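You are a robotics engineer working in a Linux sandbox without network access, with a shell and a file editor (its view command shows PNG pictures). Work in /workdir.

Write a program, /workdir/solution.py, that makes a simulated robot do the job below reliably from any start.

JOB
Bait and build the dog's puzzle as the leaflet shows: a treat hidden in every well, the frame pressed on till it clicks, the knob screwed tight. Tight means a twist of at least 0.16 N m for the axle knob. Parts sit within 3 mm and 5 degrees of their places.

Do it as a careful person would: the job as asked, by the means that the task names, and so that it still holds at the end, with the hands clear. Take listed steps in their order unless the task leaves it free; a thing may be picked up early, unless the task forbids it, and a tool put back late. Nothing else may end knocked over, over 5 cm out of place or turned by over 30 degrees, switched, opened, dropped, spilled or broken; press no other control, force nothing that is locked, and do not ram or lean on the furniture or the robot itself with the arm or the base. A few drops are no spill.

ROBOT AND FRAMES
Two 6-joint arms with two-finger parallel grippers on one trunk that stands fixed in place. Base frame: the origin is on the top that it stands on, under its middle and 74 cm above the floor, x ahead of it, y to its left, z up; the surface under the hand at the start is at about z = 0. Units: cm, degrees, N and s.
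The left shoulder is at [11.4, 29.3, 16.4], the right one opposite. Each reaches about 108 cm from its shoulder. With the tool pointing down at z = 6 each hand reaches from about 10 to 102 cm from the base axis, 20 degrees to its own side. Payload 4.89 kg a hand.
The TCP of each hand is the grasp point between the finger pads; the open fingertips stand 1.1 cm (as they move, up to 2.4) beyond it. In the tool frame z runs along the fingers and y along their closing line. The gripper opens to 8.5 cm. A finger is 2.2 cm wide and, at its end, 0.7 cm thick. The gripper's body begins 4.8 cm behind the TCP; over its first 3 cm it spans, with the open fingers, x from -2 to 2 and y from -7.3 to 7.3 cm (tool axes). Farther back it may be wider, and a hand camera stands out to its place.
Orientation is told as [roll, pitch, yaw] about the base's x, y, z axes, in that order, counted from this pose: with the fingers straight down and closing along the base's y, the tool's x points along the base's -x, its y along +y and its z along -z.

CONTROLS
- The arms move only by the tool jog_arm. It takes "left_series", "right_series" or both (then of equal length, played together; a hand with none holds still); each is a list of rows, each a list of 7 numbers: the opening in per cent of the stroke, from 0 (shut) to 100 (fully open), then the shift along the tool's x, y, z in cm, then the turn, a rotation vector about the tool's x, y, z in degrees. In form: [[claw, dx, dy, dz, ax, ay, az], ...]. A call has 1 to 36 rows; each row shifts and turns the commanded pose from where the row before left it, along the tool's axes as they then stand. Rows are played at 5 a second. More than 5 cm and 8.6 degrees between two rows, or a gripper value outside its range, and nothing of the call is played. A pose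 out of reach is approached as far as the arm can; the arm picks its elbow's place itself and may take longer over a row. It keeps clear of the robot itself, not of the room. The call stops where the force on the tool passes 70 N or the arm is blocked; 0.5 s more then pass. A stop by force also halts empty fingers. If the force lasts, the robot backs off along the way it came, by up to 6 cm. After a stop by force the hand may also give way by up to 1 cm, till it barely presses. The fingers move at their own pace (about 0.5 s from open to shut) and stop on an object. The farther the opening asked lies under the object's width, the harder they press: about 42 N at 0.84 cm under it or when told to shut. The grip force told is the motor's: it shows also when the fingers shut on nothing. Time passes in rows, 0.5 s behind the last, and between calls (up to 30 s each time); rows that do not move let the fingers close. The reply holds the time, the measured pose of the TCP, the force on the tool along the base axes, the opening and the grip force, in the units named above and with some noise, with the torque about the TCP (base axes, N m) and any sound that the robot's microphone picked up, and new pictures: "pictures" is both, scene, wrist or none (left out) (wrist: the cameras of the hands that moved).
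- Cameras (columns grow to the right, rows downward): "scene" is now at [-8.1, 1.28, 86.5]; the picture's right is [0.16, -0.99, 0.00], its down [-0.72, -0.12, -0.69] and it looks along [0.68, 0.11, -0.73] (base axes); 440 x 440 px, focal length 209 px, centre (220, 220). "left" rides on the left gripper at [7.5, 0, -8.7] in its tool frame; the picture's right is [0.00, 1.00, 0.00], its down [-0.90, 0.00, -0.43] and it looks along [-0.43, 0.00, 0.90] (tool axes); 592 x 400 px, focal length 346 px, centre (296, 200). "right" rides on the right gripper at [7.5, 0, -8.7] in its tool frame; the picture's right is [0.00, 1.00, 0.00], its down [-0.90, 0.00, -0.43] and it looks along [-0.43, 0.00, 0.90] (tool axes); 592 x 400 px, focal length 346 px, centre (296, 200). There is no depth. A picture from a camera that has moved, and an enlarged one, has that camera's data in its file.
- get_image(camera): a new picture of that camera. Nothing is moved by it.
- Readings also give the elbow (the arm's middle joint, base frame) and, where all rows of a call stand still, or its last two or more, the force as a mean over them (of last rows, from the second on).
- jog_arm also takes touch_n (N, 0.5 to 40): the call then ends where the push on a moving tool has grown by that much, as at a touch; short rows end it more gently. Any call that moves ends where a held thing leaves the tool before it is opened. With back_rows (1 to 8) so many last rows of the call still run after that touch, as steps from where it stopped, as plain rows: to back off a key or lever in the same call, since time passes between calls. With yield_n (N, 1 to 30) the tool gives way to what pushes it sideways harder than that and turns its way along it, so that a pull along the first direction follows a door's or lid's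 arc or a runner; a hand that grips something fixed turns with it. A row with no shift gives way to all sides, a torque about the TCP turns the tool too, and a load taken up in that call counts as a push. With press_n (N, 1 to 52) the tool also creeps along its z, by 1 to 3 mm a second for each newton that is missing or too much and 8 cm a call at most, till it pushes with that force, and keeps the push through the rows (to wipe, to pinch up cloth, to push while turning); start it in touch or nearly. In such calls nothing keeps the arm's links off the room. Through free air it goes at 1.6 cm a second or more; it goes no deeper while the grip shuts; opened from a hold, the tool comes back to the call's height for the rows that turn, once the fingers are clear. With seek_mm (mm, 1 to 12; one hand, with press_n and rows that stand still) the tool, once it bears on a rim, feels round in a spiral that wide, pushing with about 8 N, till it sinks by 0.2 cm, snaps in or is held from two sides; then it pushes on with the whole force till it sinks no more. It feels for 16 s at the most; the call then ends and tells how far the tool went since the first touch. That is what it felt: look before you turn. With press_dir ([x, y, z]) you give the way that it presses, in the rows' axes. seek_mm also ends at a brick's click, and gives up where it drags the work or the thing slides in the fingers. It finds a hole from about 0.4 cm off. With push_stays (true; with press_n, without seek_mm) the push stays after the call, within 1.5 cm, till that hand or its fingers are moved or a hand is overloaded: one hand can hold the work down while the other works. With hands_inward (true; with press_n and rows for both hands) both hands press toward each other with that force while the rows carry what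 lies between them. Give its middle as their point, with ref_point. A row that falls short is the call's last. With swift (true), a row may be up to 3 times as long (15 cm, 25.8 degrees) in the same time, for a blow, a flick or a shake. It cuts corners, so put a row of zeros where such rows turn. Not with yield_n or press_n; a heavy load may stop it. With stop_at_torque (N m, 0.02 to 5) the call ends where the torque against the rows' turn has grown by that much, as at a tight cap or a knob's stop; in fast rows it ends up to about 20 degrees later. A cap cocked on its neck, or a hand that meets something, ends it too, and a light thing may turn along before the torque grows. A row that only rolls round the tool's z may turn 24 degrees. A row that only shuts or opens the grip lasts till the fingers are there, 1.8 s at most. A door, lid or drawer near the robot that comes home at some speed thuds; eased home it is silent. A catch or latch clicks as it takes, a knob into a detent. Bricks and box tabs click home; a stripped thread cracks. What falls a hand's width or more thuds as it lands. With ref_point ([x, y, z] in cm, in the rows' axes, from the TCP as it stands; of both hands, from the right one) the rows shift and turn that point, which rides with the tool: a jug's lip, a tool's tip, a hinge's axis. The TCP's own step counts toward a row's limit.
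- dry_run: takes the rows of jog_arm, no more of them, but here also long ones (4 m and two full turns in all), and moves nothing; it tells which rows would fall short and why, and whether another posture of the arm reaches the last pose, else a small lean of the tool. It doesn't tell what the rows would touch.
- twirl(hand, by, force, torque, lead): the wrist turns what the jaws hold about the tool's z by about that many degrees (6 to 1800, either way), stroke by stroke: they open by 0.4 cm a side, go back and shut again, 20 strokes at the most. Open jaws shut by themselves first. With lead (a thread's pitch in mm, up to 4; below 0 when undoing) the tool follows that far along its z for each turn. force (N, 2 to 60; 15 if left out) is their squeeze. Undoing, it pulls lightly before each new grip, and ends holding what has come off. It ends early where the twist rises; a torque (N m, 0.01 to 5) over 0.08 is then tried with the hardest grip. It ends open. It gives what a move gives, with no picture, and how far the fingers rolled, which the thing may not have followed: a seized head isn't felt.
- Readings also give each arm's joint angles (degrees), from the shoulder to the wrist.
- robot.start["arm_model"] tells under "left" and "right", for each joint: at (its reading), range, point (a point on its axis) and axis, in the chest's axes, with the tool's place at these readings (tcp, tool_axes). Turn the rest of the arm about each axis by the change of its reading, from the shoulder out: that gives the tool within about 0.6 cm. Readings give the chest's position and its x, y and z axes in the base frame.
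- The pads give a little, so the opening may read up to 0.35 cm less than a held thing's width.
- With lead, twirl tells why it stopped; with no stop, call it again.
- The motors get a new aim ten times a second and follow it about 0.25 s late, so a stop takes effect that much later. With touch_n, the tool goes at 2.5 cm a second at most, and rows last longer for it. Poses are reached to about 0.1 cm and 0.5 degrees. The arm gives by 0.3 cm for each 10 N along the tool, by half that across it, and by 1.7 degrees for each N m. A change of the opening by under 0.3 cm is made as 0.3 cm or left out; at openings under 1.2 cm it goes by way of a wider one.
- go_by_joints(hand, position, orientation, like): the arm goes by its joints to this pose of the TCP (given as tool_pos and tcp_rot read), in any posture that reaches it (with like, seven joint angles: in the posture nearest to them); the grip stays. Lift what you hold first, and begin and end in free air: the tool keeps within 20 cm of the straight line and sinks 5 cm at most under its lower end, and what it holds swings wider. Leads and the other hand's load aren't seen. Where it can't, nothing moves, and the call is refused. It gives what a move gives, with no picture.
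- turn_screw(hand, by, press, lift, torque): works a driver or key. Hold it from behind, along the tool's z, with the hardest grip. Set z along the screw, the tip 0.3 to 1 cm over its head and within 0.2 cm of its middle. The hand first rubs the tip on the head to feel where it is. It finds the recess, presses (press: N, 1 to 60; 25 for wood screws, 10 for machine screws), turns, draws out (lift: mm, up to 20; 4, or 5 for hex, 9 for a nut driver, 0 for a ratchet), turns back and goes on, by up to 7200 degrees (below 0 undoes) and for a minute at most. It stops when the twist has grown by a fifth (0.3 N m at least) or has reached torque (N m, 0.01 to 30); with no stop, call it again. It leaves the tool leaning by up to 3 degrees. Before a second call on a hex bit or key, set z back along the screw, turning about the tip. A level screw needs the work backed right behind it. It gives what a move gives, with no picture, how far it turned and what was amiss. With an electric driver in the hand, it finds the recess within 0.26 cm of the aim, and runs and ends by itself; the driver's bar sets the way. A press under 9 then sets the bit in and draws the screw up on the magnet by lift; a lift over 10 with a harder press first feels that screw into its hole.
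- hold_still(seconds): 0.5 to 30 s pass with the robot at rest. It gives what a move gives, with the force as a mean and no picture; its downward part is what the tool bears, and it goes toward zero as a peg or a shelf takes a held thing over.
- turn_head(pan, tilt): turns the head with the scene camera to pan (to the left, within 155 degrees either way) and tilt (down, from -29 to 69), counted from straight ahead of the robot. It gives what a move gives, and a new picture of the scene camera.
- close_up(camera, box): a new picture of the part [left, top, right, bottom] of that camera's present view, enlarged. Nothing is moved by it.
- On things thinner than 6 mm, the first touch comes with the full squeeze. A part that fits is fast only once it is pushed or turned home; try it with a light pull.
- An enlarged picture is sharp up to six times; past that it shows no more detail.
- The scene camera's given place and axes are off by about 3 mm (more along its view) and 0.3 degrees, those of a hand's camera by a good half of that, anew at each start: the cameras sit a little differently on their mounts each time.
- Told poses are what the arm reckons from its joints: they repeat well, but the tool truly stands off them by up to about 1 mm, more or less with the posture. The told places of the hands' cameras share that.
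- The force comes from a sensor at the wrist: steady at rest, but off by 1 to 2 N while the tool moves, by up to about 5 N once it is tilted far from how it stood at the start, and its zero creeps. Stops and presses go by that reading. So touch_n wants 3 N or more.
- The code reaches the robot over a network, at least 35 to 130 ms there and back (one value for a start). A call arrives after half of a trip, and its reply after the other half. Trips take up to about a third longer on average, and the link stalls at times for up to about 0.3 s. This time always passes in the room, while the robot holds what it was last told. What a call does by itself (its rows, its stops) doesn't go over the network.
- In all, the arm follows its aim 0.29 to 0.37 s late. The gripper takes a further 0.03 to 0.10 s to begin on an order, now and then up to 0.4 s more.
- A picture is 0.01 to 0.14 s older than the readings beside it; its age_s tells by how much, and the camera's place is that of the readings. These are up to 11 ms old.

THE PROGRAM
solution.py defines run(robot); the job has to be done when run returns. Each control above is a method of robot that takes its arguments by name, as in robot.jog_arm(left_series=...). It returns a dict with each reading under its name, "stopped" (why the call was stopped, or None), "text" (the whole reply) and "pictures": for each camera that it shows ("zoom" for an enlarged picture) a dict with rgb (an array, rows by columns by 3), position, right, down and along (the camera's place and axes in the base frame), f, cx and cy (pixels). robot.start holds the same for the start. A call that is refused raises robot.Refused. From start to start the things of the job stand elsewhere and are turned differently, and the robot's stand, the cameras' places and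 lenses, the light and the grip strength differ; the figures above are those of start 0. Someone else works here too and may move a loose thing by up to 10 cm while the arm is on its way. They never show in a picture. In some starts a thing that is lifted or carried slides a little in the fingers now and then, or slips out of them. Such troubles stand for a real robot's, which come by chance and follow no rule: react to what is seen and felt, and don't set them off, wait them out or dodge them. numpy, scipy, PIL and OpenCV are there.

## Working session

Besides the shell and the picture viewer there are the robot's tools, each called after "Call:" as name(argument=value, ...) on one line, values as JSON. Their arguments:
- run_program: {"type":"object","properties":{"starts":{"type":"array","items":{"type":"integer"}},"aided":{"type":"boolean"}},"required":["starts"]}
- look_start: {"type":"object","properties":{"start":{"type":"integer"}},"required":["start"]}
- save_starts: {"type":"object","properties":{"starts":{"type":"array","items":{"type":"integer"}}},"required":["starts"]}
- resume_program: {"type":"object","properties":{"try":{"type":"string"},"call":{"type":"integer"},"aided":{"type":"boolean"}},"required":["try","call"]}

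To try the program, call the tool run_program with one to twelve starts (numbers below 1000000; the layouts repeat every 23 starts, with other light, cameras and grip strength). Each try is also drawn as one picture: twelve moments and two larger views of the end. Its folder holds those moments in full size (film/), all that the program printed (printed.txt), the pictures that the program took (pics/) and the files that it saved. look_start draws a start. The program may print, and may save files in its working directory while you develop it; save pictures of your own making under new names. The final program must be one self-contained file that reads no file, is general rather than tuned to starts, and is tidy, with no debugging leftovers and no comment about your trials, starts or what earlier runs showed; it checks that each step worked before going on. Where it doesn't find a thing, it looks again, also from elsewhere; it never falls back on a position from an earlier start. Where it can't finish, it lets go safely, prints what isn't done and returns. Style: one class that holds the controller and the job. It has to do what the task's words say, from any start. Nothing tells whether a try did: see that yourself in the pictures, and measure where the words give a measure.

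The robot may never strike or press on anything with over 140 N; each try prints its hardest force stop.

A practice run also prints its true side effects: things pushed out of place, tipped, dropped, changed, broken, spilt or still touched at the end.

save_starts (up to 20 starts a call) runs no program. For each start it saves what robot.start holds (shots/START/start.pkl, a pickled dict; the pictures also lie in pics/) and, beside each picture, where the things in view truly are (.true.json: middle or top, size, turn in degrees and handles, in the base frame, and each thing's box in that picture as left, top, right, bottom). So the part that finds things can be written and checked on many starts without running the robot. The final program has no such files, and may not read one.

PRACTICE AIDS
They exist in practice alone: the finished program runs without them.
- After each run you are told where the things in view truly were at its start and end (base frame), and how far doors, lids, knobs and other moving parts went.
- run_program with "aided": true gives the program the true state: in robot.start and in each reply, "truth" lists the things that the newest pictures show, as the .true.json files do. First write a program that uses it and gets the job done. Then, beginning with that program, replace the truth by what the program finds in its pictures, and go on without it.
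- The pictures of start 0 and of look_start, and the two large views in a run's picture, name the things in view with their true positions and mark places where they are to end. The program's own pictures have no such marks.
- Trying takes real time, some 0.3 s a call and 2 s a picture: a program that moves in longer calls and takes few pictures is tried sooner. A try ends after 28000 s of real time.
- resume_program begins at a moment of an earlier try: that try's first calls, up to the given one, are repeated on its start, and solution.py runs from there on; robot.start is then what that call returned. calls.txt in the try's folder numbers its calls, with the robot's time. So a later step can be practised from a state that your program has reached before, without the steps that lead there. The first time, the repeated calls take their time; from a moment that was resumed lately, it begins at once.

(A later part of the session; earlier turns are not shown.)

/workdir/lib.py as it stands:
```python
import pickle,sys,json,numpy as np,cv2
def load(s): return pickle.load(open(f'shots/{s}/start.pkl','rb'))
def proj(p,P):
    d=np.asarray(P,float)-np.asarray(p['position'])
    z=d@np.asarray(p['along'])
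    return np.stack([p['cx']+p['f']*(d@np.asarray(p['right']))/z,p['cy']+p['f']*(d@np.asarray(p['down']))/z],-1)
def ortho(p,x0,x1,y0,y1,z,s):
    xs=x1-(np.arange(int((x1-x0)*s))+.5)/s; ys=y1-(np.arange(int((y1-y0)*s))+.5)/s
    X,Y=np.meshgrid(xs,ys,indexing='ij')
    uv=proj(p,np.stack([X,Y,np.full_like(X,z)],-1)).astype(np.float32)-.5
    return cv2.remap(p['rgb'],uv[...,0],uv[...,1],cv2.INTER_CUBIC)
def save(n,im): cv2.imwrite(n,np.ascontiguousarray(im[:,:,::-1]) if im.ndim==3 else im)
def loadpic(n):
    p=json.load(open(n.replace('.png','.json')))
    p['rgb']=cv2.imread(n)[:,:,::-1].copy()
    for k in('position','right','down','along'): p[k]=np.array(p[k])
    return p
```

View /workdir/pics/o0.png

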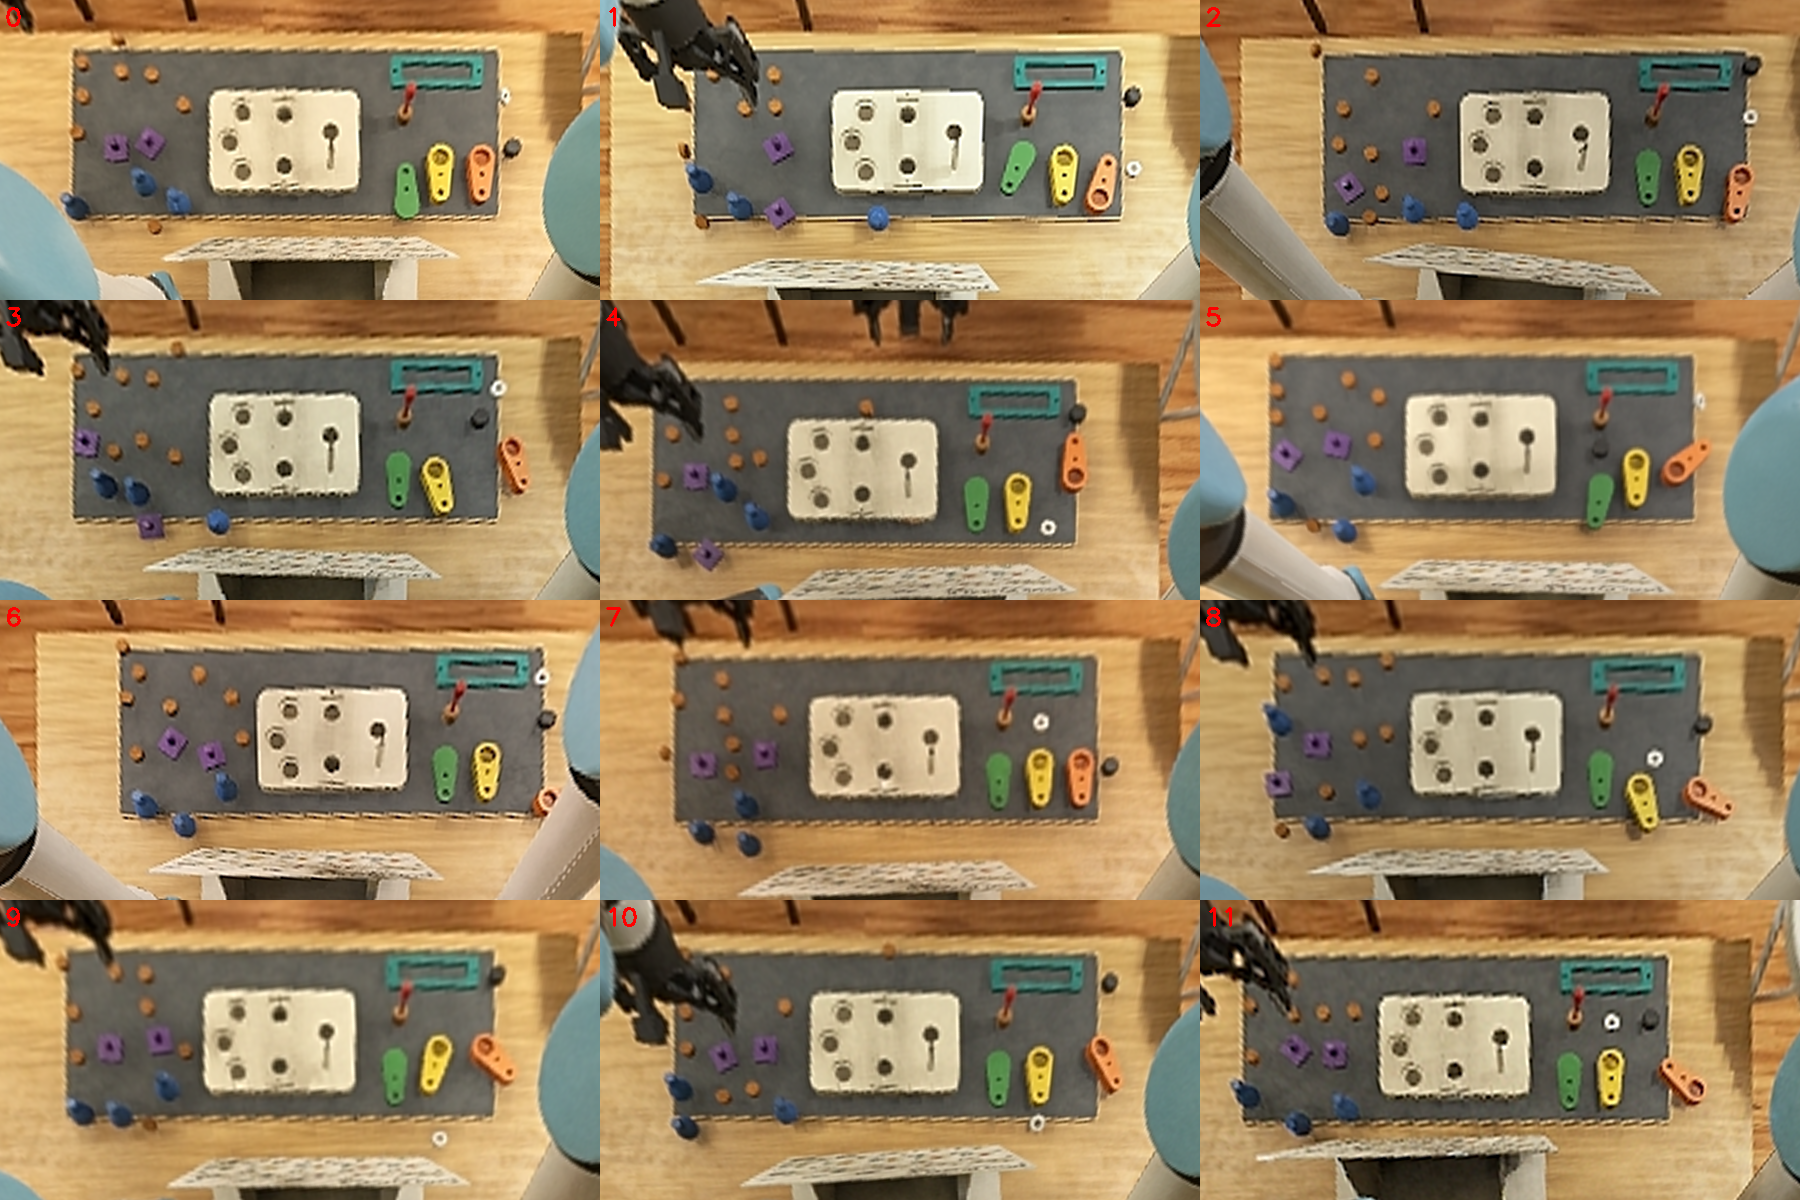

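View /workdir/pics/o1.png

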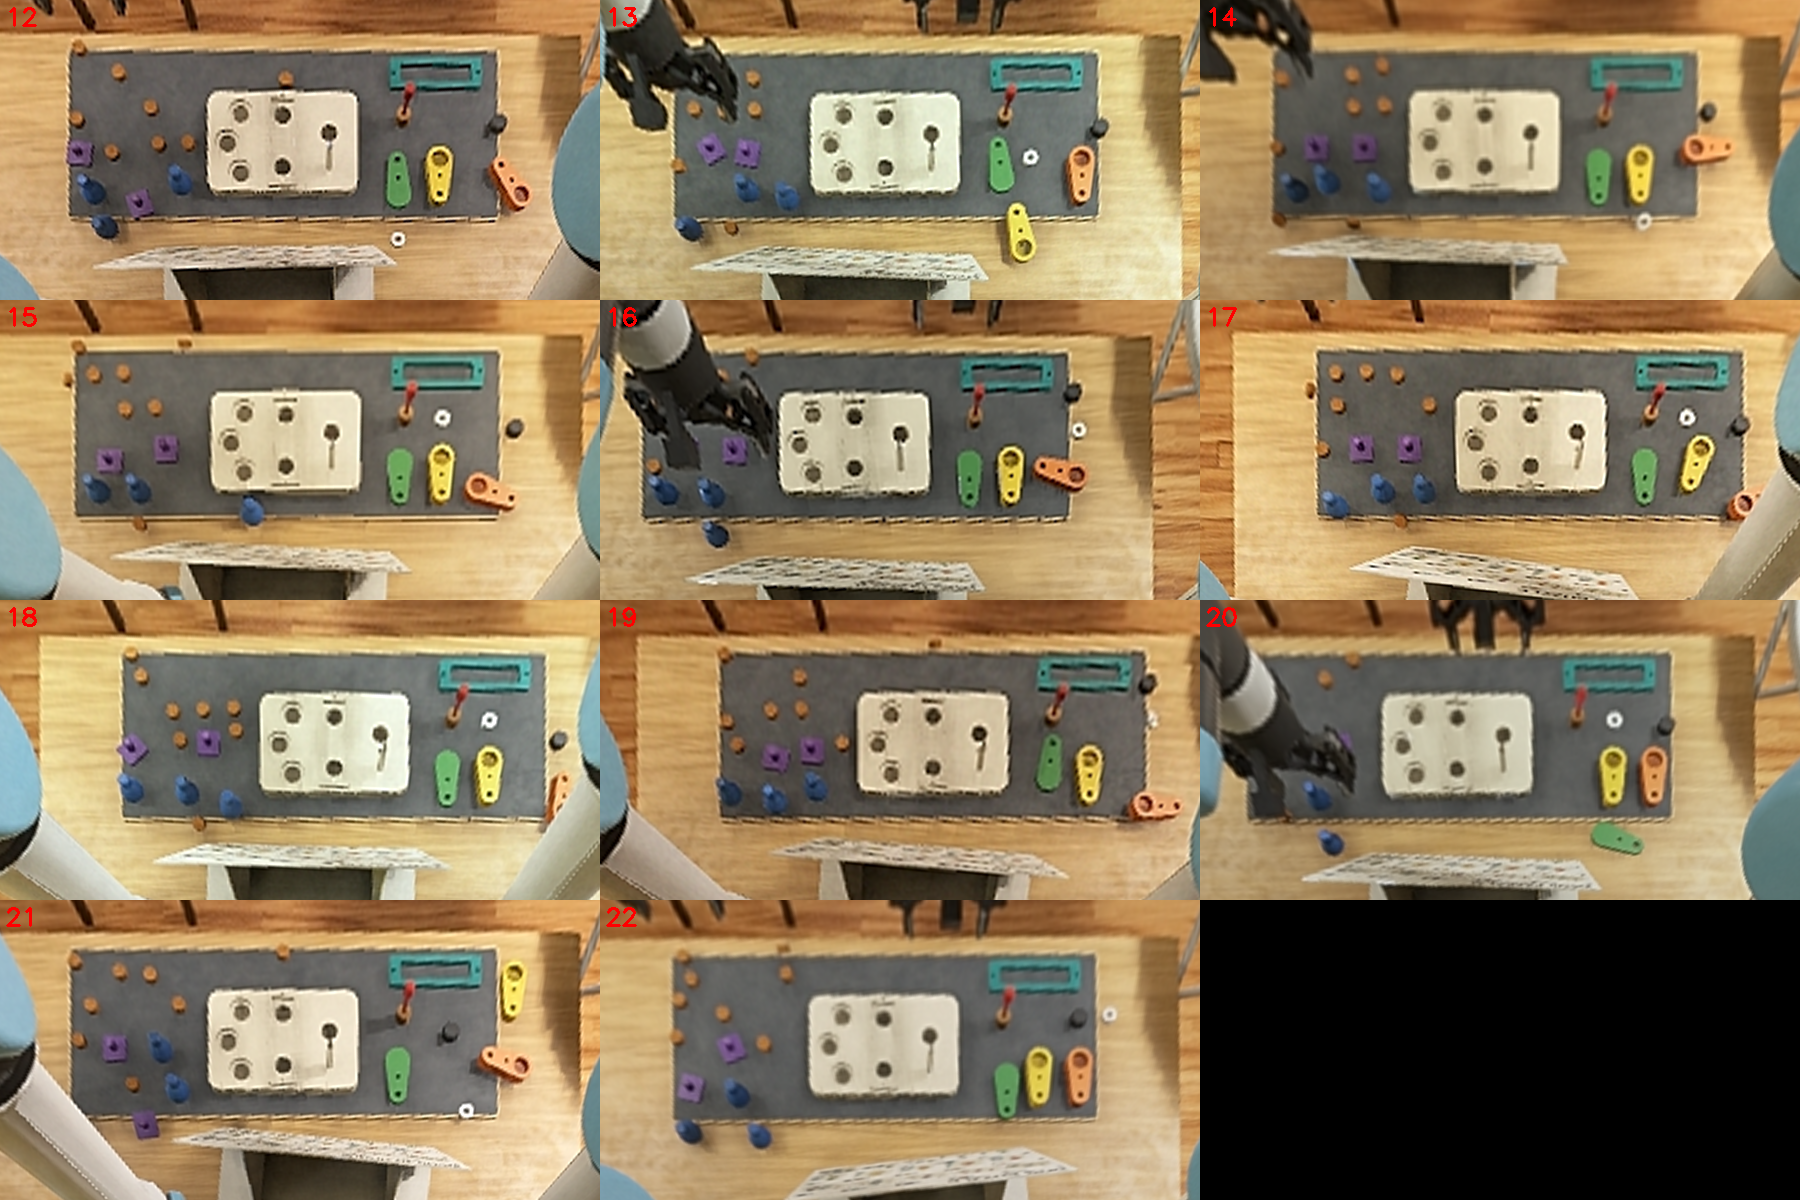

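```bash
cd /workdir; cat > solution.py <<'E'
import numpy as np
def run(robot):
    print(robot.start.get('truth'))
    print([a for a in dir(robot) if not a.startswith('_')])
    p=robot.start['pictures']['scene']
    def proj(P):
        d=np.array(P)-p['position']; z=d@p['along']
        return np.array([p['cx']+p['f']*(d@p['right'])/z,p['cy']+p['f']*(d@p['down'])/z])
    for P,h in (([22,0,1],75),([22,12,1],37),([22,-12,1],37),([50,5,2],37)):
        u,v=proj(P)
        r=robot.close_up(camera='scene',box=[int(u-h),int(v-h),int(u+h),int(v+h)])
        print(r['text'], r.keys(), {k:(v.shape if k=='rgb' else v) for k,v in r['pictures']['zoom'].items()})
        print(r.get('truth'))
E
```

```text
(no output)
```

Call:
run_program(starts=[22], aided=true)

```text
start 22: the program ran to its end; ended at 0 s after 4 calls; force stops 0; side effects: none; picture: runs/004_start22/film.png
truly, at the start (base frame, cm): swivel cup middle [43.8, -30.5, 2.0], turned 90.0 degrees; swivel cup middle [43.8, -22.5, 2.0], turned 90.0 degrees; swivel lid middle [41.5, -16.3, 1.5], turned 90.0 degrees; spacer ring middle [57.4, -37.3, 0.4], turned 6.0 degrees; lock pin middle [55.5, -15.5, 5.1], turned 90.0 degrees; puzzle slider middle [42.6, 46.6, 2.4], turned -104.0 degrees; puzzle slider middle [50.5, 38.5, 2.4], turned -67.0 degrees; hiding cone middle [33.1, 33.2, 2.3], turned -22.0 degrees; hiding cone middle [41.0, 37.2, 3.3], turned 90.0 degrees; hiding cone middle [33.5, 47.1, 2.7], turned -99.0 degrees; round dog treat middle [65.1, 27.4, 1.6], turned 84.0 degrees; round dog treat middle [51.2, 31.9, 1.6], turned 106.0 degrees; round dog treat middle [57.2, 40.0, 1.6], turned 90.0 degrees; round dog treat middle [59.9, 48.7, 1.6], turned 12.0 degrees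; round dog treat middle [70.6, 28.2, 1.2], turned -87.0 degrees; round dog treat middle [52.6, 49.3, 1.6], turned 1.0 degrees
truly, at the end (base frame, cm): swivel cup middle [43.8, -30.5, 2.0], turned 90.0 degrees; swivel cup middle [43.8, -22.5, 2.0], turned 90.0 degrees; swivel lid middle [41.5, -16.3, 1.5], turned 90.0 degrees; spacer ring middle [57.4, -37.3, 0.4], turned 6.0 degrees; lock pin middle [55.5, -15.5, 5.1], turned 90.0 degrees; puzzle slider middle [42.6, 46.6, 2.4], turned -104.0 degrees; puzzle slider middle [50.5, 38.5, 2.4], turned -67.0 degrees; hiding cone middle [33.1, 33.2, 2.3], turned -22.0 degrees; hiding cone middle [41.0, 37.2, 3.3], turned 90.0 degrees; hiding cone middle [33.5, 47.1, 2.7], turned -99.0 degrees; round dog treat middle [65.1, 27.4, 1.6], turned 84.0 degrees; round dog treat middle [51.2, 31.9, 1.6], turned 106.0 degrees; round dog treat middle [57.2, 40.0, 1.6], turned 90.0 degrees; round dog treat middle [59.9, 48.7, 1.6], turned 12.0 degrees; round dog treat middle [70.6, 28.2, 1.2], turned -87.0 degrees; round dog treat middle [52.6, 49.3, 1.6], turned 1.0 degrees
 times; it has an f, cx and cy of its own dict_keys(['stopped', 'text', '5.95 times; it has an f, cx and cy of its own', 'truth', 'pictures']) {'position': array([-8.21,  1.12, 86.27]), 'right': array([ 0.1429, -0.9897,  0.    ]), 'down': array([-0.737 , -0.1064, -0.6675]), 'along': array([ 0.6607,  0.0954, -0.7446]), 'f': 1328.3, 'cx': 166.5, 'cy': 53.5, 'age_s': 0.037, 'rgb': (440, 440, 3)}
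[{'name': 'swivel cup', 'centre': [43.8, -30.5, 2.0], 'size': [4.8, 10.8, 2.0], 'yaw': 90.0, 'tilt': 0, 'foot_top_z': [1.0, 3.0]}, {'name': 'swivel cup', 'centre': [43.8, -22.5, 2.0], 'size': [4.8, 10.8, 2.0], 'yaw': 90.0, 'tilt': 0, 'foot_top_z': [1.0, 3.0]}, {'name': 'swivel lid', 'centre': [41.5, -16.3, 1.5], 'size': [4.8, 10.8, 1.0], 'yaw': 90.0, 'tilt': 0, 'foot_top_z': [1.0, 2.0]}, {'name': 'spacer ring', 'centre': [57.4, -37.3, 0.4], 'size': [2.8, 2.8, 0.8], 'yaw': 6.0, 'tilt': 0, 'foot_top_z': [0.0, 0.8]}, {'name': 'lock pin', 'centre': [55.5, -15.5, 5.1], 'size': [1.8, 1.8, 8.2], 'yaw': 90.0, 'tilt': 0, 'foot_top_z': [1.0, 9.2]}, {'name': 'puzzle slider', 'centre': [42.6, 46.6, 2.4], 'size': [4.4, 4.8, 2.8], 'yaw': -104.0, 'tilt': 0, 'foot_top_z': [1.0, 3.8]}, {'name': 'puzzle slider', 'centre': [50.5, 38.5, 2.4], 'size': [4.4, 4.8, 2.8], 'yaw': -67.0, 'tilt': 0, 'foot_top_z': [1.0, 3.8]}, {'name': 'hiding cone', 'centre': [33.1, 33.2, 2.3], 'size': [4.4, 4.4, 4.6], 'yaw': -22.0, 'tilt': 0, 'foot_top_z': [0.0, 4.6]}, {'name': 'hiding cone', 'centre': [41.0, 37.2, 3.3], 'size': [4.4, 4.4, 4.6], 'yaw': 90.0, 'tilt': 0, 'foot_top_z': [1.0, 5.6]}, {'name': 'hiding cone', 'centre': [33.5, 47.1, 2.7], 'size': [4.4, 4.4, 4.6], 'yaw': -99.0, 'tilt': 15, 'foot_top_z': [-0.2, 5.7]}, {'name': 'round dog treat', 'centre': [65.1, 27.4, 1.6], 'size': [2.6, 2.6, 1.2], 'yaw': 84.0, 'tilt': 0, 'foot_top_z': [1.0, 2.2]}, {'name': 'round dog treat', 'centre': [51.2, 31.9, 1.6], 'size': [2.6, 2.6, 1.2], 'yaw': 106.0, 'tilt': 0, 'foot_top_z': [1.0, 2.2]}, {'name': 'round dog treat', 'centre': [57.2, 40.0, 1.6], 'size': [2.6, 2.6, 1.2], 'yaw': 90.0, 'tilt': 0, 'foot_top_z': [1.0, 2.2]}, {'name': 'round dog treat', 'centre': [59.9, 48.7, 1.6], 'size': [2.6, 2.6, 1.2], 'yaw': 12.0, 'tilt':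 0, 'foot_top_z': [1.0, 2.2]}, {'name': 'round dog treat', 'centre': [70.6, 28.2, 1.2], 'size': [2.6, 2.6, 1.2], 'yaw': -87.0, 'tilt': 44, 'foot_top_z': [-0.2, 2.6]}, {'name': 'round dog treat', 'centre': [52.6, 49.3, 1.6], 'size': [2.6, 2.6, 1.2], 'yaw': 1.0, 'tilt': 0, 'foot_top_z': [1.0, 2.2]}]
```

```bash
cd /workdir; ls -R runs/004_start22; cat runs/004_start22/calls.txt; sed -n 2p runs/004_start22/printed.txt; python3 -c "
from lib import *
import glob
fs=sorted(glob.glob('runs/004_start22/pics/*zoom*.png'))
ims=[cv2.resize(cv2.imread(f),None,fx=2,fy=2,interpolation=cv2.INTER_CUBIC) for f in fs]
cv2.imwrite('pics/z.png',np.vstack([np.hstack(ims[:2]),np.hstack(ims[2:])]))
"
```

```text
runs/004_start22:
calls.txt
film
film.png
pics
printed.txt
solution.py

runs/004_start22/film:
00_0s.png
01_0s.png
02_0s.png
03_0s.png
04_0s.png
05_0s.png
06_0s.png
07_0s.png
08_0s.png
09_0s.png
10_0s.png
11_0s.png

runs/004_start22/pics:
000_left.json
000_left.png
000_right.json
000_right.png
000_scene.json
000_scene.png
001_zoom.json
001_zoom.png
002_zoom.json
002_zoom.png
003_zoom.json
003_zoom.png
004_zoom.json
004_zoom.png
1 0.1 s close_up
2 0.1 s close_up
3 0.2 s close_up
4 0.2 s close_up
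['Refused', 'start']
```

View /workdir/pics/z.png

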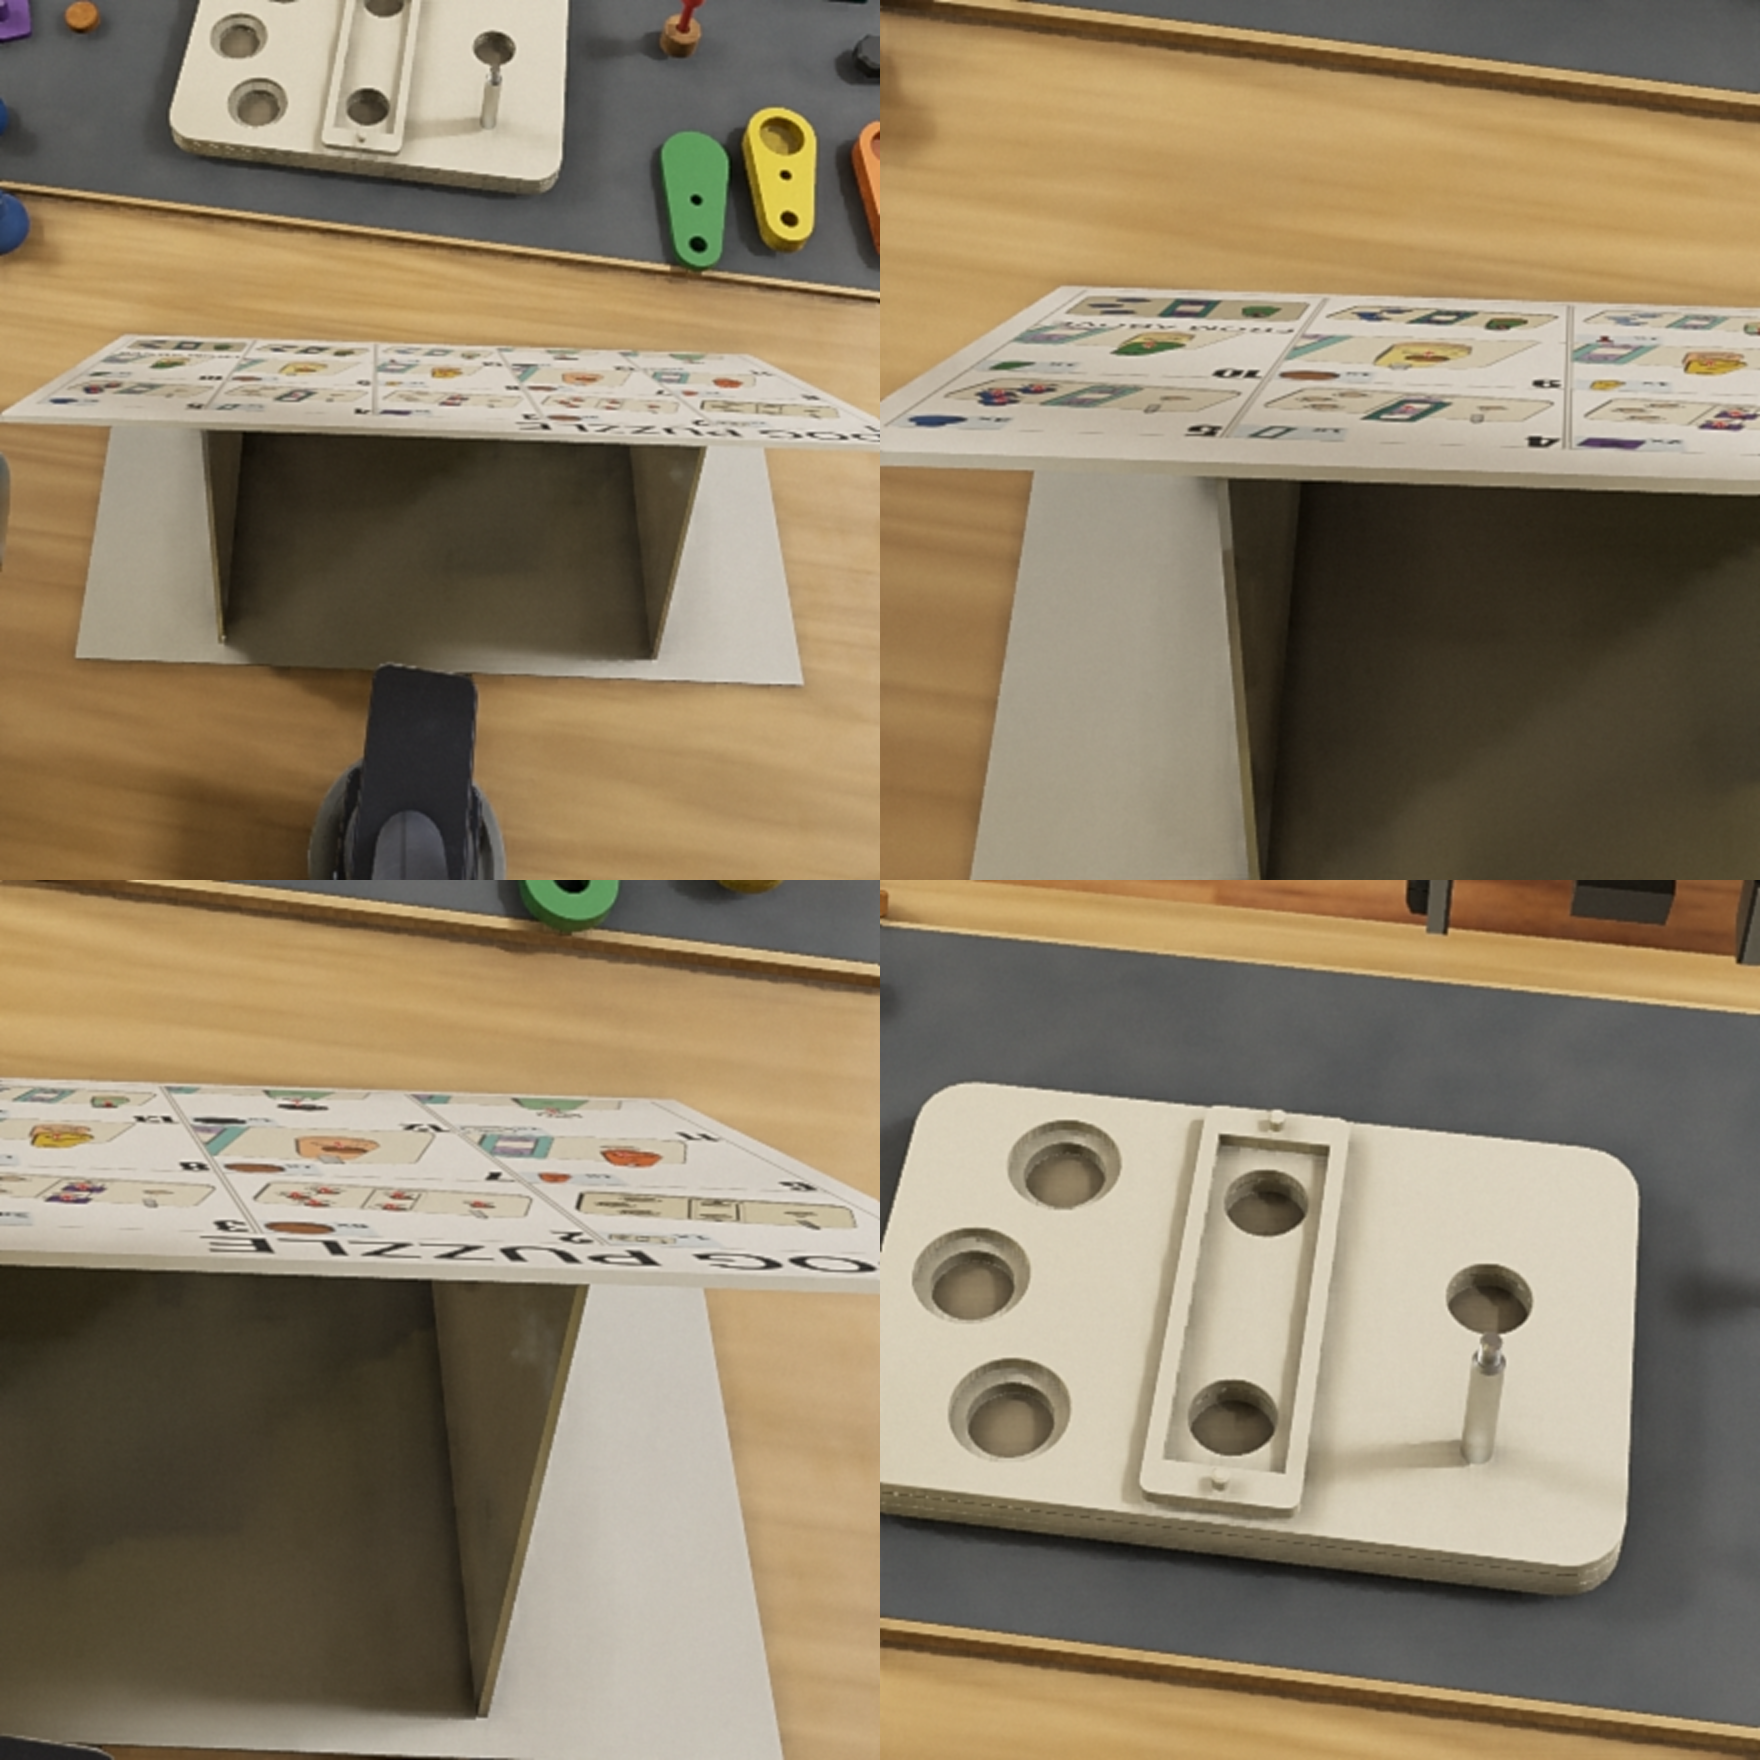

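```bash
cd /workdir; cat > base_x.py <<'E'
import numpy as np
from scipy.spatial.transform import Rotation as Rot
R0=np.diag([-1.,1,-1])
def ori(roll=0,pitch=0,yaw=0): return Rot.from_euler('xyz',[roll,pitch,yaw],degrees=True).as_matrix()@R0
class X:
    def __init__(s,robot):
        s.r=robot; s.st=dict(robot.start); s.claw={h:min(100,s.st[h+'_width']/.085) for h in('left','right')}
    def call(s,name,**k):
        r=getattr(s.r,name)(**k); s.st.update(r); return r
    def pose(s,h): return np.array(s.st[h+'_tool_pos']),ori(*s.st[h+'_tcp_rot'])
    def move(s,h,p=None,R=None,w=None,step=4,**k):
        p0,Rs=s.pose(h)
        p=p0 if p is None else np.array(p,float); R=Rs if R is None else R
        if w is not None: s.claw[h]=min(100,w/.085)
        rv=Rot.from_matrix(Rs.T@R).as_rotvec(degrees=True)
        n=int(max(1,np.ceil(np.linalg.norm(p-p0)/step),np.ceil(np.linalg.norm(rv)/8)))
        rows=[];Rc=Rs
        for i in range(n):
            rows.append([s.claw[h],*map(float,Rc.T@(p-p0)/n),*map(float,rv/n)]); Rc=Rc@Rot.from_rotvec(rv/n,degrees=True).as_matrix()
        for i in range(0,n,36):
            r=s.call('jog_arm',**{h+'_series':rows[i:i+36]},**k)
            if r['stopped']: break
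        print(h,np.round(p,2),'->',r[h+'_tool_pos'],r[h+'_tcp_rot'],r[h+'_contact_force'],r[h+'_width'],r[h+'_finger_force'],r['stopped'])
        return r
    def cam(s,h):
        p,R=s.pose(h)
        return dict(position=p+R@[7.5,0,-8.7],right=R@[0,1,0],down=R@[-.903,0,-.43],along=R@[-.43,0,.903],f=s.r.start['pictures'][h]['f'] if h in s.r.start['pictures'] else 346,cx=296,cy=200)
    def zoom(s,h,P,rad):
        c=s.cam(h); d=np.array(P)-c['position']; z=d@c['along']
        u,v=296+c['f']*(d@c['right'])/z,200+c['f']*(d@c['down'])/z; q=rad*c['f']/z
        return s.r.close_up(camera=h,box=[int(max(0,u-q)),int(max(0,v-q)),int(min(592,u+q)),int(min(400,v+q))])
    def aim(s,h,P,dist,R):
        s.move(h,np.array(P)-dist*(R@[-.43,0,.903])-R@[7.5,0,-8.7],R)
E
cat base_x.py > solution.py; cat >> solution.py <<'E'
def run(robot):
    x=X(robot)
    h='right'
    x.move('left',[50,50,32],ori())
    x.move(h,[56,-5,35],ori(0,0,90))
    x.move(h,[56,-5,35],ori(0,0,179))
    r=x.move(h,[50,-2,22],ori(0,-30,179),pictures='both'); print(r['text']); print(r.keys())
    for v in (40,130,220):
        for u in (90,220,350):
            robot.close_up(camera=h,box=[u,v,u+160,v+108])
E
```

```text
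(no output)
```

Call:
run_program(starts=[22], aided=true)

```text
start 22: the program ran to its end; ended at 10 s after 13 calls; force stops 0; side effects: none; picture: runs/005_start22/film.png
truly, at the start (base frame, cm): swivel cup middle [43.8, -30.5, 2.0], turned 90.0 degrees; swivel cup middle [43.8, -22.5, 2.0], turned 90.0 degrees; swivel lid middle [41.5, -16.3, 1.5], turned 90.0 degrees; spacer ring middle [57.4, -37.3, 0.4], turned 6.0 degrees; lock pin middle [55.5, -15.5, 5.1], turned 90.0 degrees; puzzle slider middle [42.6, 46.6, 2.4], turned -104.0 degrees; puzzle slider middle [50.5, 38.5, 2.4], turned -67.0 degrees; hiding cone middle [33.1, 33.2, 2.3], turned -22.0 degrees; hiding cone middle [41.0, 37.2, 3.3], turned 90.0 degrees; hiding cone middle [33.5, 47.1, 2.7], turned -99.0 degrees; round dog treat middle [65.1, 27.4, 1.6], turned 84.0 degrees; round dog treat middle [51.2, 31.9, 1.6], turned 106.0 degrees; round dog treat middle [57.2, 40.0, 1.6], turned 90.0 degrees; round dog treat middle [59.9, 48.7, 1.6], turned 12.0 degrees; round dog treat middle [70.6, 28.2, 1.2], turned -87.0 degrees; round dog treat middle [52.6, 49.3, 1.6], turned 1.0 degrees
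truly, at the end (base frame, cm): swivel cup middle [43.8, -30.5, 2.0], turned 90.0 degrees; swivel cup middle [43.8, -22.5, 2.0], turned 90.0 degrees; swivel lid middle [41.5, -16.3, 1.5], turned 90.0 degrees; puzzle slider middle [42.6, 46.6, 2.4], turned -104.0 degrees; puzzle slider middle [50.5, 38.5, 2.4], turned -67.0 degrees; hiding cone middle [33.1, 33.2, 2.3], turned -22.0 degrees; hiding cone middle [41.0, 37.2, 3.3], turned 90.0 degrees; hiding cone middle [33.5, 47.1, 2.7], turned -99.0 degrees; round dog treat middle [65.1, 27.4, 1.6], turned 84.0 degrees; round dog treat middle [51.2, 31.9, 1.6], turned 106.0 degrees; round dog treat middle [57.2, 40.0, 1.6], turned 90.0 degrees; round dog treat middle [59.9, 48.7, 1.6], turned 12.0 degrees; round dog treat middle [70.6, 28.2, 1.2], turned -87.0 degrees; round dog treat middle [52.6, 49.3, 1.6], turned 1.0 degrees; round dog treat middle [68.8, 47.9, 1.6], turned -111.0 degrees; round dog treat middle [64.1, 46.3, 1.6], turned 90.0 degrees
left [50. 50. 32.] -> [49.99, 49.97, 32.07] [-0.2, 0.0, 0.0] [-0.3, -0.7, -0.9] 8.52 0.0 None
right [56. -5. 35.] -> [55.94, -4.99, 35.04] [0.2, 0.0, 89.9] [-0.1, -0.2, 0.3] 8.52 0.0 None
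right [56. -5. 35.] -> [56.03, -4.98, 35.08] [-0.2, 0.0, 179.1] [0.2, 0.1, 0.2] 8.52 0.0 None
right [50. -2. 22.] -> [50.01, -2.02, 22.01] [0.4, -29.8, 178.6] [0.3, 0.1, 1.1] 8.52 0.1 None
time_s: 9.4
left_tool_pos: [49.99, 49.98, 32.07]
left_tcp_rot: [0.0, 0.0, 0.0]
left_contact_force: [0.0, -0.6, -0.6]
left_wrist_torque: [0.07, 0.0, 0.0]
left_width: 8.52
left_finger_force: 0.0
left_joint angles: [-27.7, -8.8, 0.0, 101.9, 93.1, 90.0, -27.7]
left_elbow: [0.61, 38.4, 58.42]
right_tool_pos: [50.01, -2.02, 22.01]
right_tcp_rot: [0.4, -29.8, 178.6]
right_contact_force: [0.3, 0.1, 1.1]
right_wrist_torque: [0.01, -0.01, 0.04]
right_width: 8.52
right_finger_force: 0.1
right_joint angles: [24.2, 27.9, 0.0, 71.4, 71.9, 78.0, -157.4]
right_elbow: [23.9, -33.22, 53.99]
right joints allow a turn about the tool's z of: [330.0, -10.0]
chest position: [-0.0, 0.01, 16.4]
chest axes: [[1.0, 0.0, 0.0], [0.0, 1.0, 0.0], [0.0, 0.0, 1.0]]
head pan, tilt: [8.2, 48.1]
dict_keys(['stopped', 'text', 'time_s', 'left_tool_pos', 'left_tcp_rot', 'left_contact_force', 'left_wrist_torque', 'left_width', 'left_finger_force', 'left_joint angles', 'left_elbow', 'right_tool_pos', 'right_tcp_rot', 'right_contact_force', 'right_wrist_torque', 'right_width', 'right_finger_force', 'right_joint angles', 'right_elbow', "right joints allow a turn about the tool's z of", 'chest position', 'chest axes', 'head pan, tilt', 'truth', 'pictures'])
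```

```bash
cd /workdir; cat > grid.py <<'E'
import sys,cv2,numpy as np
out,cols,W=sys.argv[1],int(sys.argv[2]),int(sys.argv[3]); fs=sys.argv[4:]
ims=[]
for f in fs:
    im=cv2.imread(f); k=W/im.shape[1]; im=cv2.resize(im,None,fx=k,fy=k,interpolation=cv2.INTER_CUBIC if k>1 else cv2.INTER_AREA)
    cv2.putText(im,'/'.join(f.split('/')[-3::2])[-28:],(3,14),0,.45,(0,0,255),1); ims.append(im)
rows=[]
for i in range(0,len(ims),cols):
    r=ims[i:i+cols]; H=max(a.shape[0] for a in r); c=np.zeros((H,W*cols,3),np.uint8)
    for j,a in enumerate(r): c[:a.shape[0],j*W:j*W+a.shape[1]]=a[:,:W]
    rows.append(c)
cv2.imwrite(out,np.vstack(rows))
E
ls runs/005_start22/pics/; python3 grid.py pics/z.png 1 1184 runs/005_start22/pics/00[1-9]_right.png
```

```text
000_left.json
000_left.png
000_right.json
000_right.png
000_scene.json
000_scene.png
005_right.json
005_right.png
005_scene.json
005_scene.png
006_zoom.json
006_zoom.png
007_zoom.json
007_zoom.png
008_zoom.json
008_zoom.png
009_zoom.json
009_zoom.png
010_zoom.json
010_zoom.png
011_zoom.json
011_zoom.png
012_zoom.json
012_zoom.png
013_zoom.json
013_zoom.png
014_zoom.json
014_zoom.png
```

View /workdir/pics/z.png

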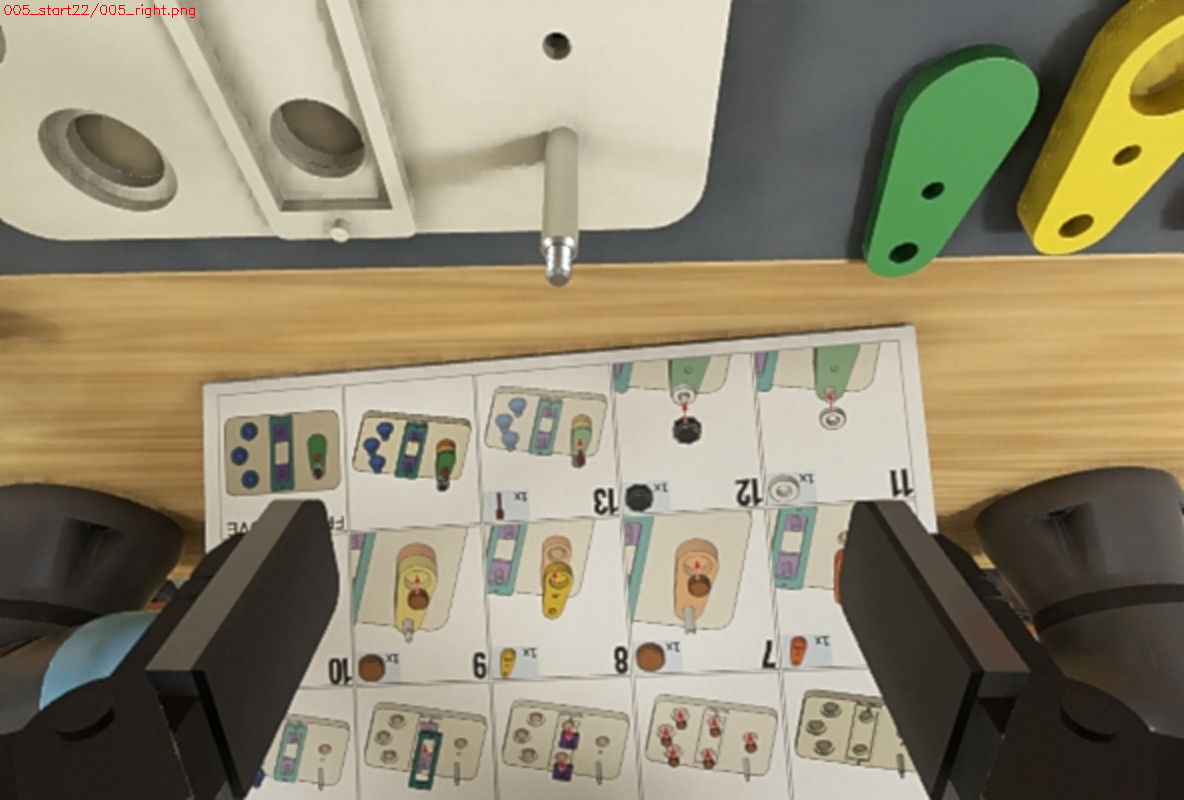

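```bash
cd /workdir; cat base_x.py > solution.py; cat >> solution.py <<'E'
def run(robot):
    x=X(robot)
    h='right'
    x.move('left',[50,55,32],ori())
    x.move(h,[56,-5,35],ori(0,0,90))
    x.move(h,[56,-5,35],ori(0,0,179))
    r=x.move(h,[50,4,32],ori(0,-45,179),pictures='wrist')
    for v in (0,100):
        for u in (120,230,340):
            robot.close_up(camera=h,box=[u,v+10,u+150,v+150])
E
```

```text
(no output)
```

Call:
run_program(starts=[0,7,11])

```text
start 0: the program ran to its end; ended at 10 s after 10 calls; force stops 0; side effects: none; picture: runs/006_start0/film.png
truly, at the start (base frame, cm): swivel cup middle [43.8, -30.5, 2.0], turned 90.0 degrees; swivel cup middle [43.8, -22.5, 2.0], turned 90.0 degrees; swivel lid middle [40.9, -16.1, 1.5], turned -87.0 degrees; spacer ring middle [60.1, -35.6, 1.1], turned -61.0 degrees; lock pin middle [55.5, -15.5, 5.1], turned 90.0 degrees; puzzle slider middle [50.4, 34.8, 2.4], turned -125.0 degrees; puzzle slider middle [49.5, 41.5, 2.4], turned 90.0 degrees; hiding cone middle [38.4, 29.0, 3.3], turned -175.0 degrees; hiding cone middle [42.2, 35.8, 3.3], turned 124.0 degrees; hiding cone middle [37.5, 49.3, 3.3], turned 175.0 degrees; round dog treat middle [57.8, 28.0, 1.6], turned 90.0 degrees; round dog treat middle [59.6, 48.0, 1.6], turned 103.0 degrees; round dog treat middle [52.4, 49.1, 1.6], turned -140.0 degrees; round dog treat middle [70.9, 41.3, 1.1], turned 7.0 degrees; round dog treat middle [63.8, 34.3, 1.6], turned 90.0 degrees; round dog treat middle [64.4, 40.3, 1.6], turned 90.0 degrees
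truly, at the end (base frame, cm): swivel cup middle [43.8, -22.5, 2.0], turned 90.0 degrees; swivel lid middle [40.9, -16.1, 1.5], turned -87.0 degrees; puzzle slider middle [50.4, 34.8, 2.4], turned -125.0 degrees; puzzle slider middle [49.5, 41.5, 2.4], turned 90.0 degrees; hiding cone middle [38.4, 29.0, 3.3], turned -175.0 degrees; hiding cone middle [42.2, 35.8, 3.3], turned 124.0 degrees; hiding cone middle [37.5, 49.3, 3.3], turned 175.0 degrees; round dog treat middle [57.8, 28.0, 1.6], turned 90.0 degrees; round dog treat middle [34.3, 34.2, 0.6], turned 103.0 degrees; round dog treat middle [59.6, 48.0, 1.6], turned 103.0 degrees; round dog treat middle [52.4, 49.1, 1.6], turned -140.0 degrees; round dog treat middle [70.9, 41.3, 1.1], turned 7.0 degrees; round dog treat middle [63.8, 34.3, 1.6], turned 90.0 degrees; round dog treat middle [64.4, 40.3, 1.6], turned 90.0 degrees; round dog treat middle [66.2, 48.1, 1.6], turned 36.0 degrees; slider frame middle [64.5, -22.0, 1.5], turned -180.0 degrees
left [50. 55. 32.] -> [50.02, 55.09, 31.99] [-0.2, 0.0, 0.0] [0.2, -0.2, 0.0] 8.51 0.0 None
right [56. -5. 35.] -> [56.01, -5.08, 34.97] [0.1, -0.3, 90.0] [0.0, 0.6, -0.6] 8.51 0.0 None
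right [56. -5. 35.] -> [56.01, -4.92, 34.92] [0.2, 0.1, 179.2] [0.0, 0.1, -0.2] 8.51 0.0 None
right [50.  4. 32.] -> [49.98, 3.99, 32.08] [0.2, -44.8, 178.9] [2.8, 1.2, 0.4] 8.51 0.0 None

start 7: the program ran to its end; ended at 10 s after 10 calls; force stops 0; side effects: none; picture: runs/006_start7/film.png
truly, at the start (base frame, cm): swivel cup middle [43.8, -30.5, 2.0], turned 90.0 degrees; swivel cup middle [43.8, -22.5, 2.0], turned 90.0 degrees; swivel lid middle [43.8, -14.5, 1.5], turned 90.0 degrees; spacer ring middle [55.5, -23.0, 1.4], turned 90.0 degrees; lock pin middle [55.5, -15.5, 5.1], turned 90.0 degrees; puzzle slider middle [49.5, 32.0, 2.4], turned 90.0 degrees; puzzle slider middle [47.5, 44.3, 2.4], turned 1.0 degrees; hiding cone middle [31.8, 35.4, 2.3], turned 54.0 degrees; hiding cone middle [39.1, 35.6, 3.3], turned -168.0 degrees; hiding cone middle [33.6, 44.6, 2.8], turned -68.0 degrees; round dog treat middle [50.2, 52.2, 1.1], turned 176.0 degrees; round dog treat middle [51.5, 38.2, 1.6], turned -78.0 degrees; round dog treat middle [57.2, 40.0, 1.6], turned 90.0 degrees; round dog treat middle [57.4, 28.9, 1.6], turned 150.0 degrees; round dog treat middle [45.9, 38.4, 1.6], turned 50.0 degrees; round dog treat middle [64.4, 40.3, 1.6], turned 90.0 degrees
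truly, at the end (base frame, cm): swivel cup middle [43.8, -22.5, 2.0], turned 90.0 degrees; swivel lid middle [43.8, -14.5, 1.5], turned 90.0 degrees; puzzle slider middle [49.5, 32.0, 2.4], turned 90.0 degrees; puzzle slider middle [47.5, 44.3, 2.4], turned 1.0 degrees; hiding cone middle [31.8, 35.4, 2.3], turned 54.0 degrees; hiding cone middle [39.1, 35.6, 3.3], turned -168.0 degrees; hiding cone middle [33.6, 44.6, 2.8], turned -68.0 degrees; round dog treat middle [50.2, 52.2, 1.1], turned 176.0 degrees; round dog treat middle [51.5, 38.2, 1.6], turned -78.0 degrees; round dog treat middle [57.2, 40.0, 1.6], turned 90.0 degrees; round dog treat middle [57.4, 28.9, 1.6], turned 150.0 degrees; round dog treat middle [45.9, 38.4, 1.6], turned 50.0 degrees; round dog treat middle [64.4, 40.3, 1.6], turned 90.0 degrees; round dog treat middle [60.4, 49.2, 1.6], turned -161.0 degrees; slider frame middle [64.5, -22.0, 1.5], turned 180.0 degrees; dog puzzle base middle [50.0, 8.0, 5.7], turned 90.0 degrees
left [50. 55. 32.] -> [49.96, 55.04, 31.97] [-0.2, 0.0, 0.0] [0.3, -0.3, 0.0] 8.52 0.0 None
right [56. -5. 35.] -> [56.04, -5.01, 34.96] [-0.1, -0.2, 89.9] [-0.1, -0.2, 0.1] 8.52 0.0 None
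right [56. -5. 35.] -> [55.99, -5.02, 34.97] [0.3, -0.1, 179.1] [-0.2, -0.1, 0.4] 8.52 0.1 None
right [50.  4. 32.] -> [49.97, 4.04, 32.03] [0.1, -44.7, 178.9] [-0.3, -1.2, 1.0] 8.52 0.0 None

start 11: the program ran to its end; ended at 11 s after 10 calls; force stops 0; side effects: none; picture: runs/006_start11/film.png
truly, at the start (base frame, cm): swivel cup middle [43.6, -31.8, 1.7], turned -35.0 degrees; swivel cup middle [43.8, -17.5, 2.0], turned 90.0 degrees; swivel lid middle [43.8, -9.5, 1.5], turned 90.0 degrees; spacer ring middle [55.5, -18.0, 1.4], turned 90.0 degrees; lock pin middle [55.5, -10.5, 5.1], turned 90.0 degrees; puzzle slider middle [49.5, 37.0, 2.4], turned 90.0 degrees; puzzle slider middle [50.4, 44.6, 2.4], turned -45.0 degrees; hiding cone middle [38.4, 34.7, 3.3], turned 46.0 degrees; hiding cone middle [34.8, 44.0, 3.0], turned -14.0 degrees; hiding cone middle [41.1, 54.0, 3.3], turned 169.0 degrees; round dog treat middle [57.8, 33.0, 1.6], turned 90.0 degrees; round dog treat middle [57.5, 39.0, 1.6], turned 90.0 degrees; round dog treat middle [57.2, 45.0, 1.6], turned 90.0 degrees; round dog treat middle [48.8, 53.1, 1.6], turned 29.0 degrees; round dog treat middle [64.4, 45.3, 1.6], turned 90.0 degrees; round dog treat middle [64.1, 51.3, 1.6], turned 90.0 degrees
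truly, at the end (base frame, cm): swivel cup middle [43.8, -17.5, 2.0], turned 90.0 degrees; swivel lid middle [43.8, -9.5, 1.5], turned 90.0 degrees; puzzle slider middle [49.5, 37.0, 2.4], turned 90.0 degrees; puzzle slider middle [50.4, 44.6, 2.4], turned -45.0 degrees; hiding cone middle [38.4, 34.7, 3.3], turned 46.0 degrees; hiding cone middle [34.8, 44.0, 3.0], turned -14.0 degrees; hiding cone middle [41.1, 54.0, 3.3], turned 169.0 degrees; round dog treat middle [57.8, 33.0, 1.6], turned 90.0 degrees; round dog treat middle [57.5, 39.0, 1.6], turned 90.0 degrees; round dog treat middle [57.2, 45.0, 1.6], turned 90.0 degrees; round dog treat middle [48.8, 53.1, 1.6], turned 29.0 degrees; round dog treat middle [64.4, 45.3, 1.6], turned 90.0 degrees; round dog treat middle [64.1, 51.3, 1.6], turned 90.0 degrees; slider frame middle [64.5, -17.0, 1.5], turned 180.0 degrees; dog puzzle base middle [50.0, 13.0, 5.7], turned 90.0 degrees; baiting board middle [53.0, 13.0, 1.6], turned 90.0 degrees
left [50. 55. 32.] -> [49.96, 55.07, 31.91] [-0.2, 0.1, 0.0] [-0.3, 0.2, -0.3] 8.53 0.0 None
right [56. -5. 35.] -> [56.01, -5.05, 35.0] [0.0, 0.0, 90.1] [-0.4, 0.4, 0.1] 8.53 0.0 None
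right [56. -5. 35.] -> [56.02, -5.02, 35.07] [0.0, -0.1, 179.0] [0.2, 0.2, 0.2] 8.53 0.0 None
right [50.  4. 32.] -> [50.03, 4.0, 31.95] [0.3, -44.8, 178.9] [-4.2, 3.5, 0.5] 8.53 0.0 None
```

```bash
cd /workdir; python3 grid.py pics/z.png 3 600 runs/006_start7/pics/*zoom.png;  python3 grid.py pics/z2.png 2 900 runs/006_start{0,11}/pics/00[1-9]_right.png; python3 -c "
import cv2
for n in('z','z2'): cv2.imwrite(f'pics/{n}.png',cv2.imread(f'pics/{n}.png')[::-1,::-1])"
```

```text
(no output)
```

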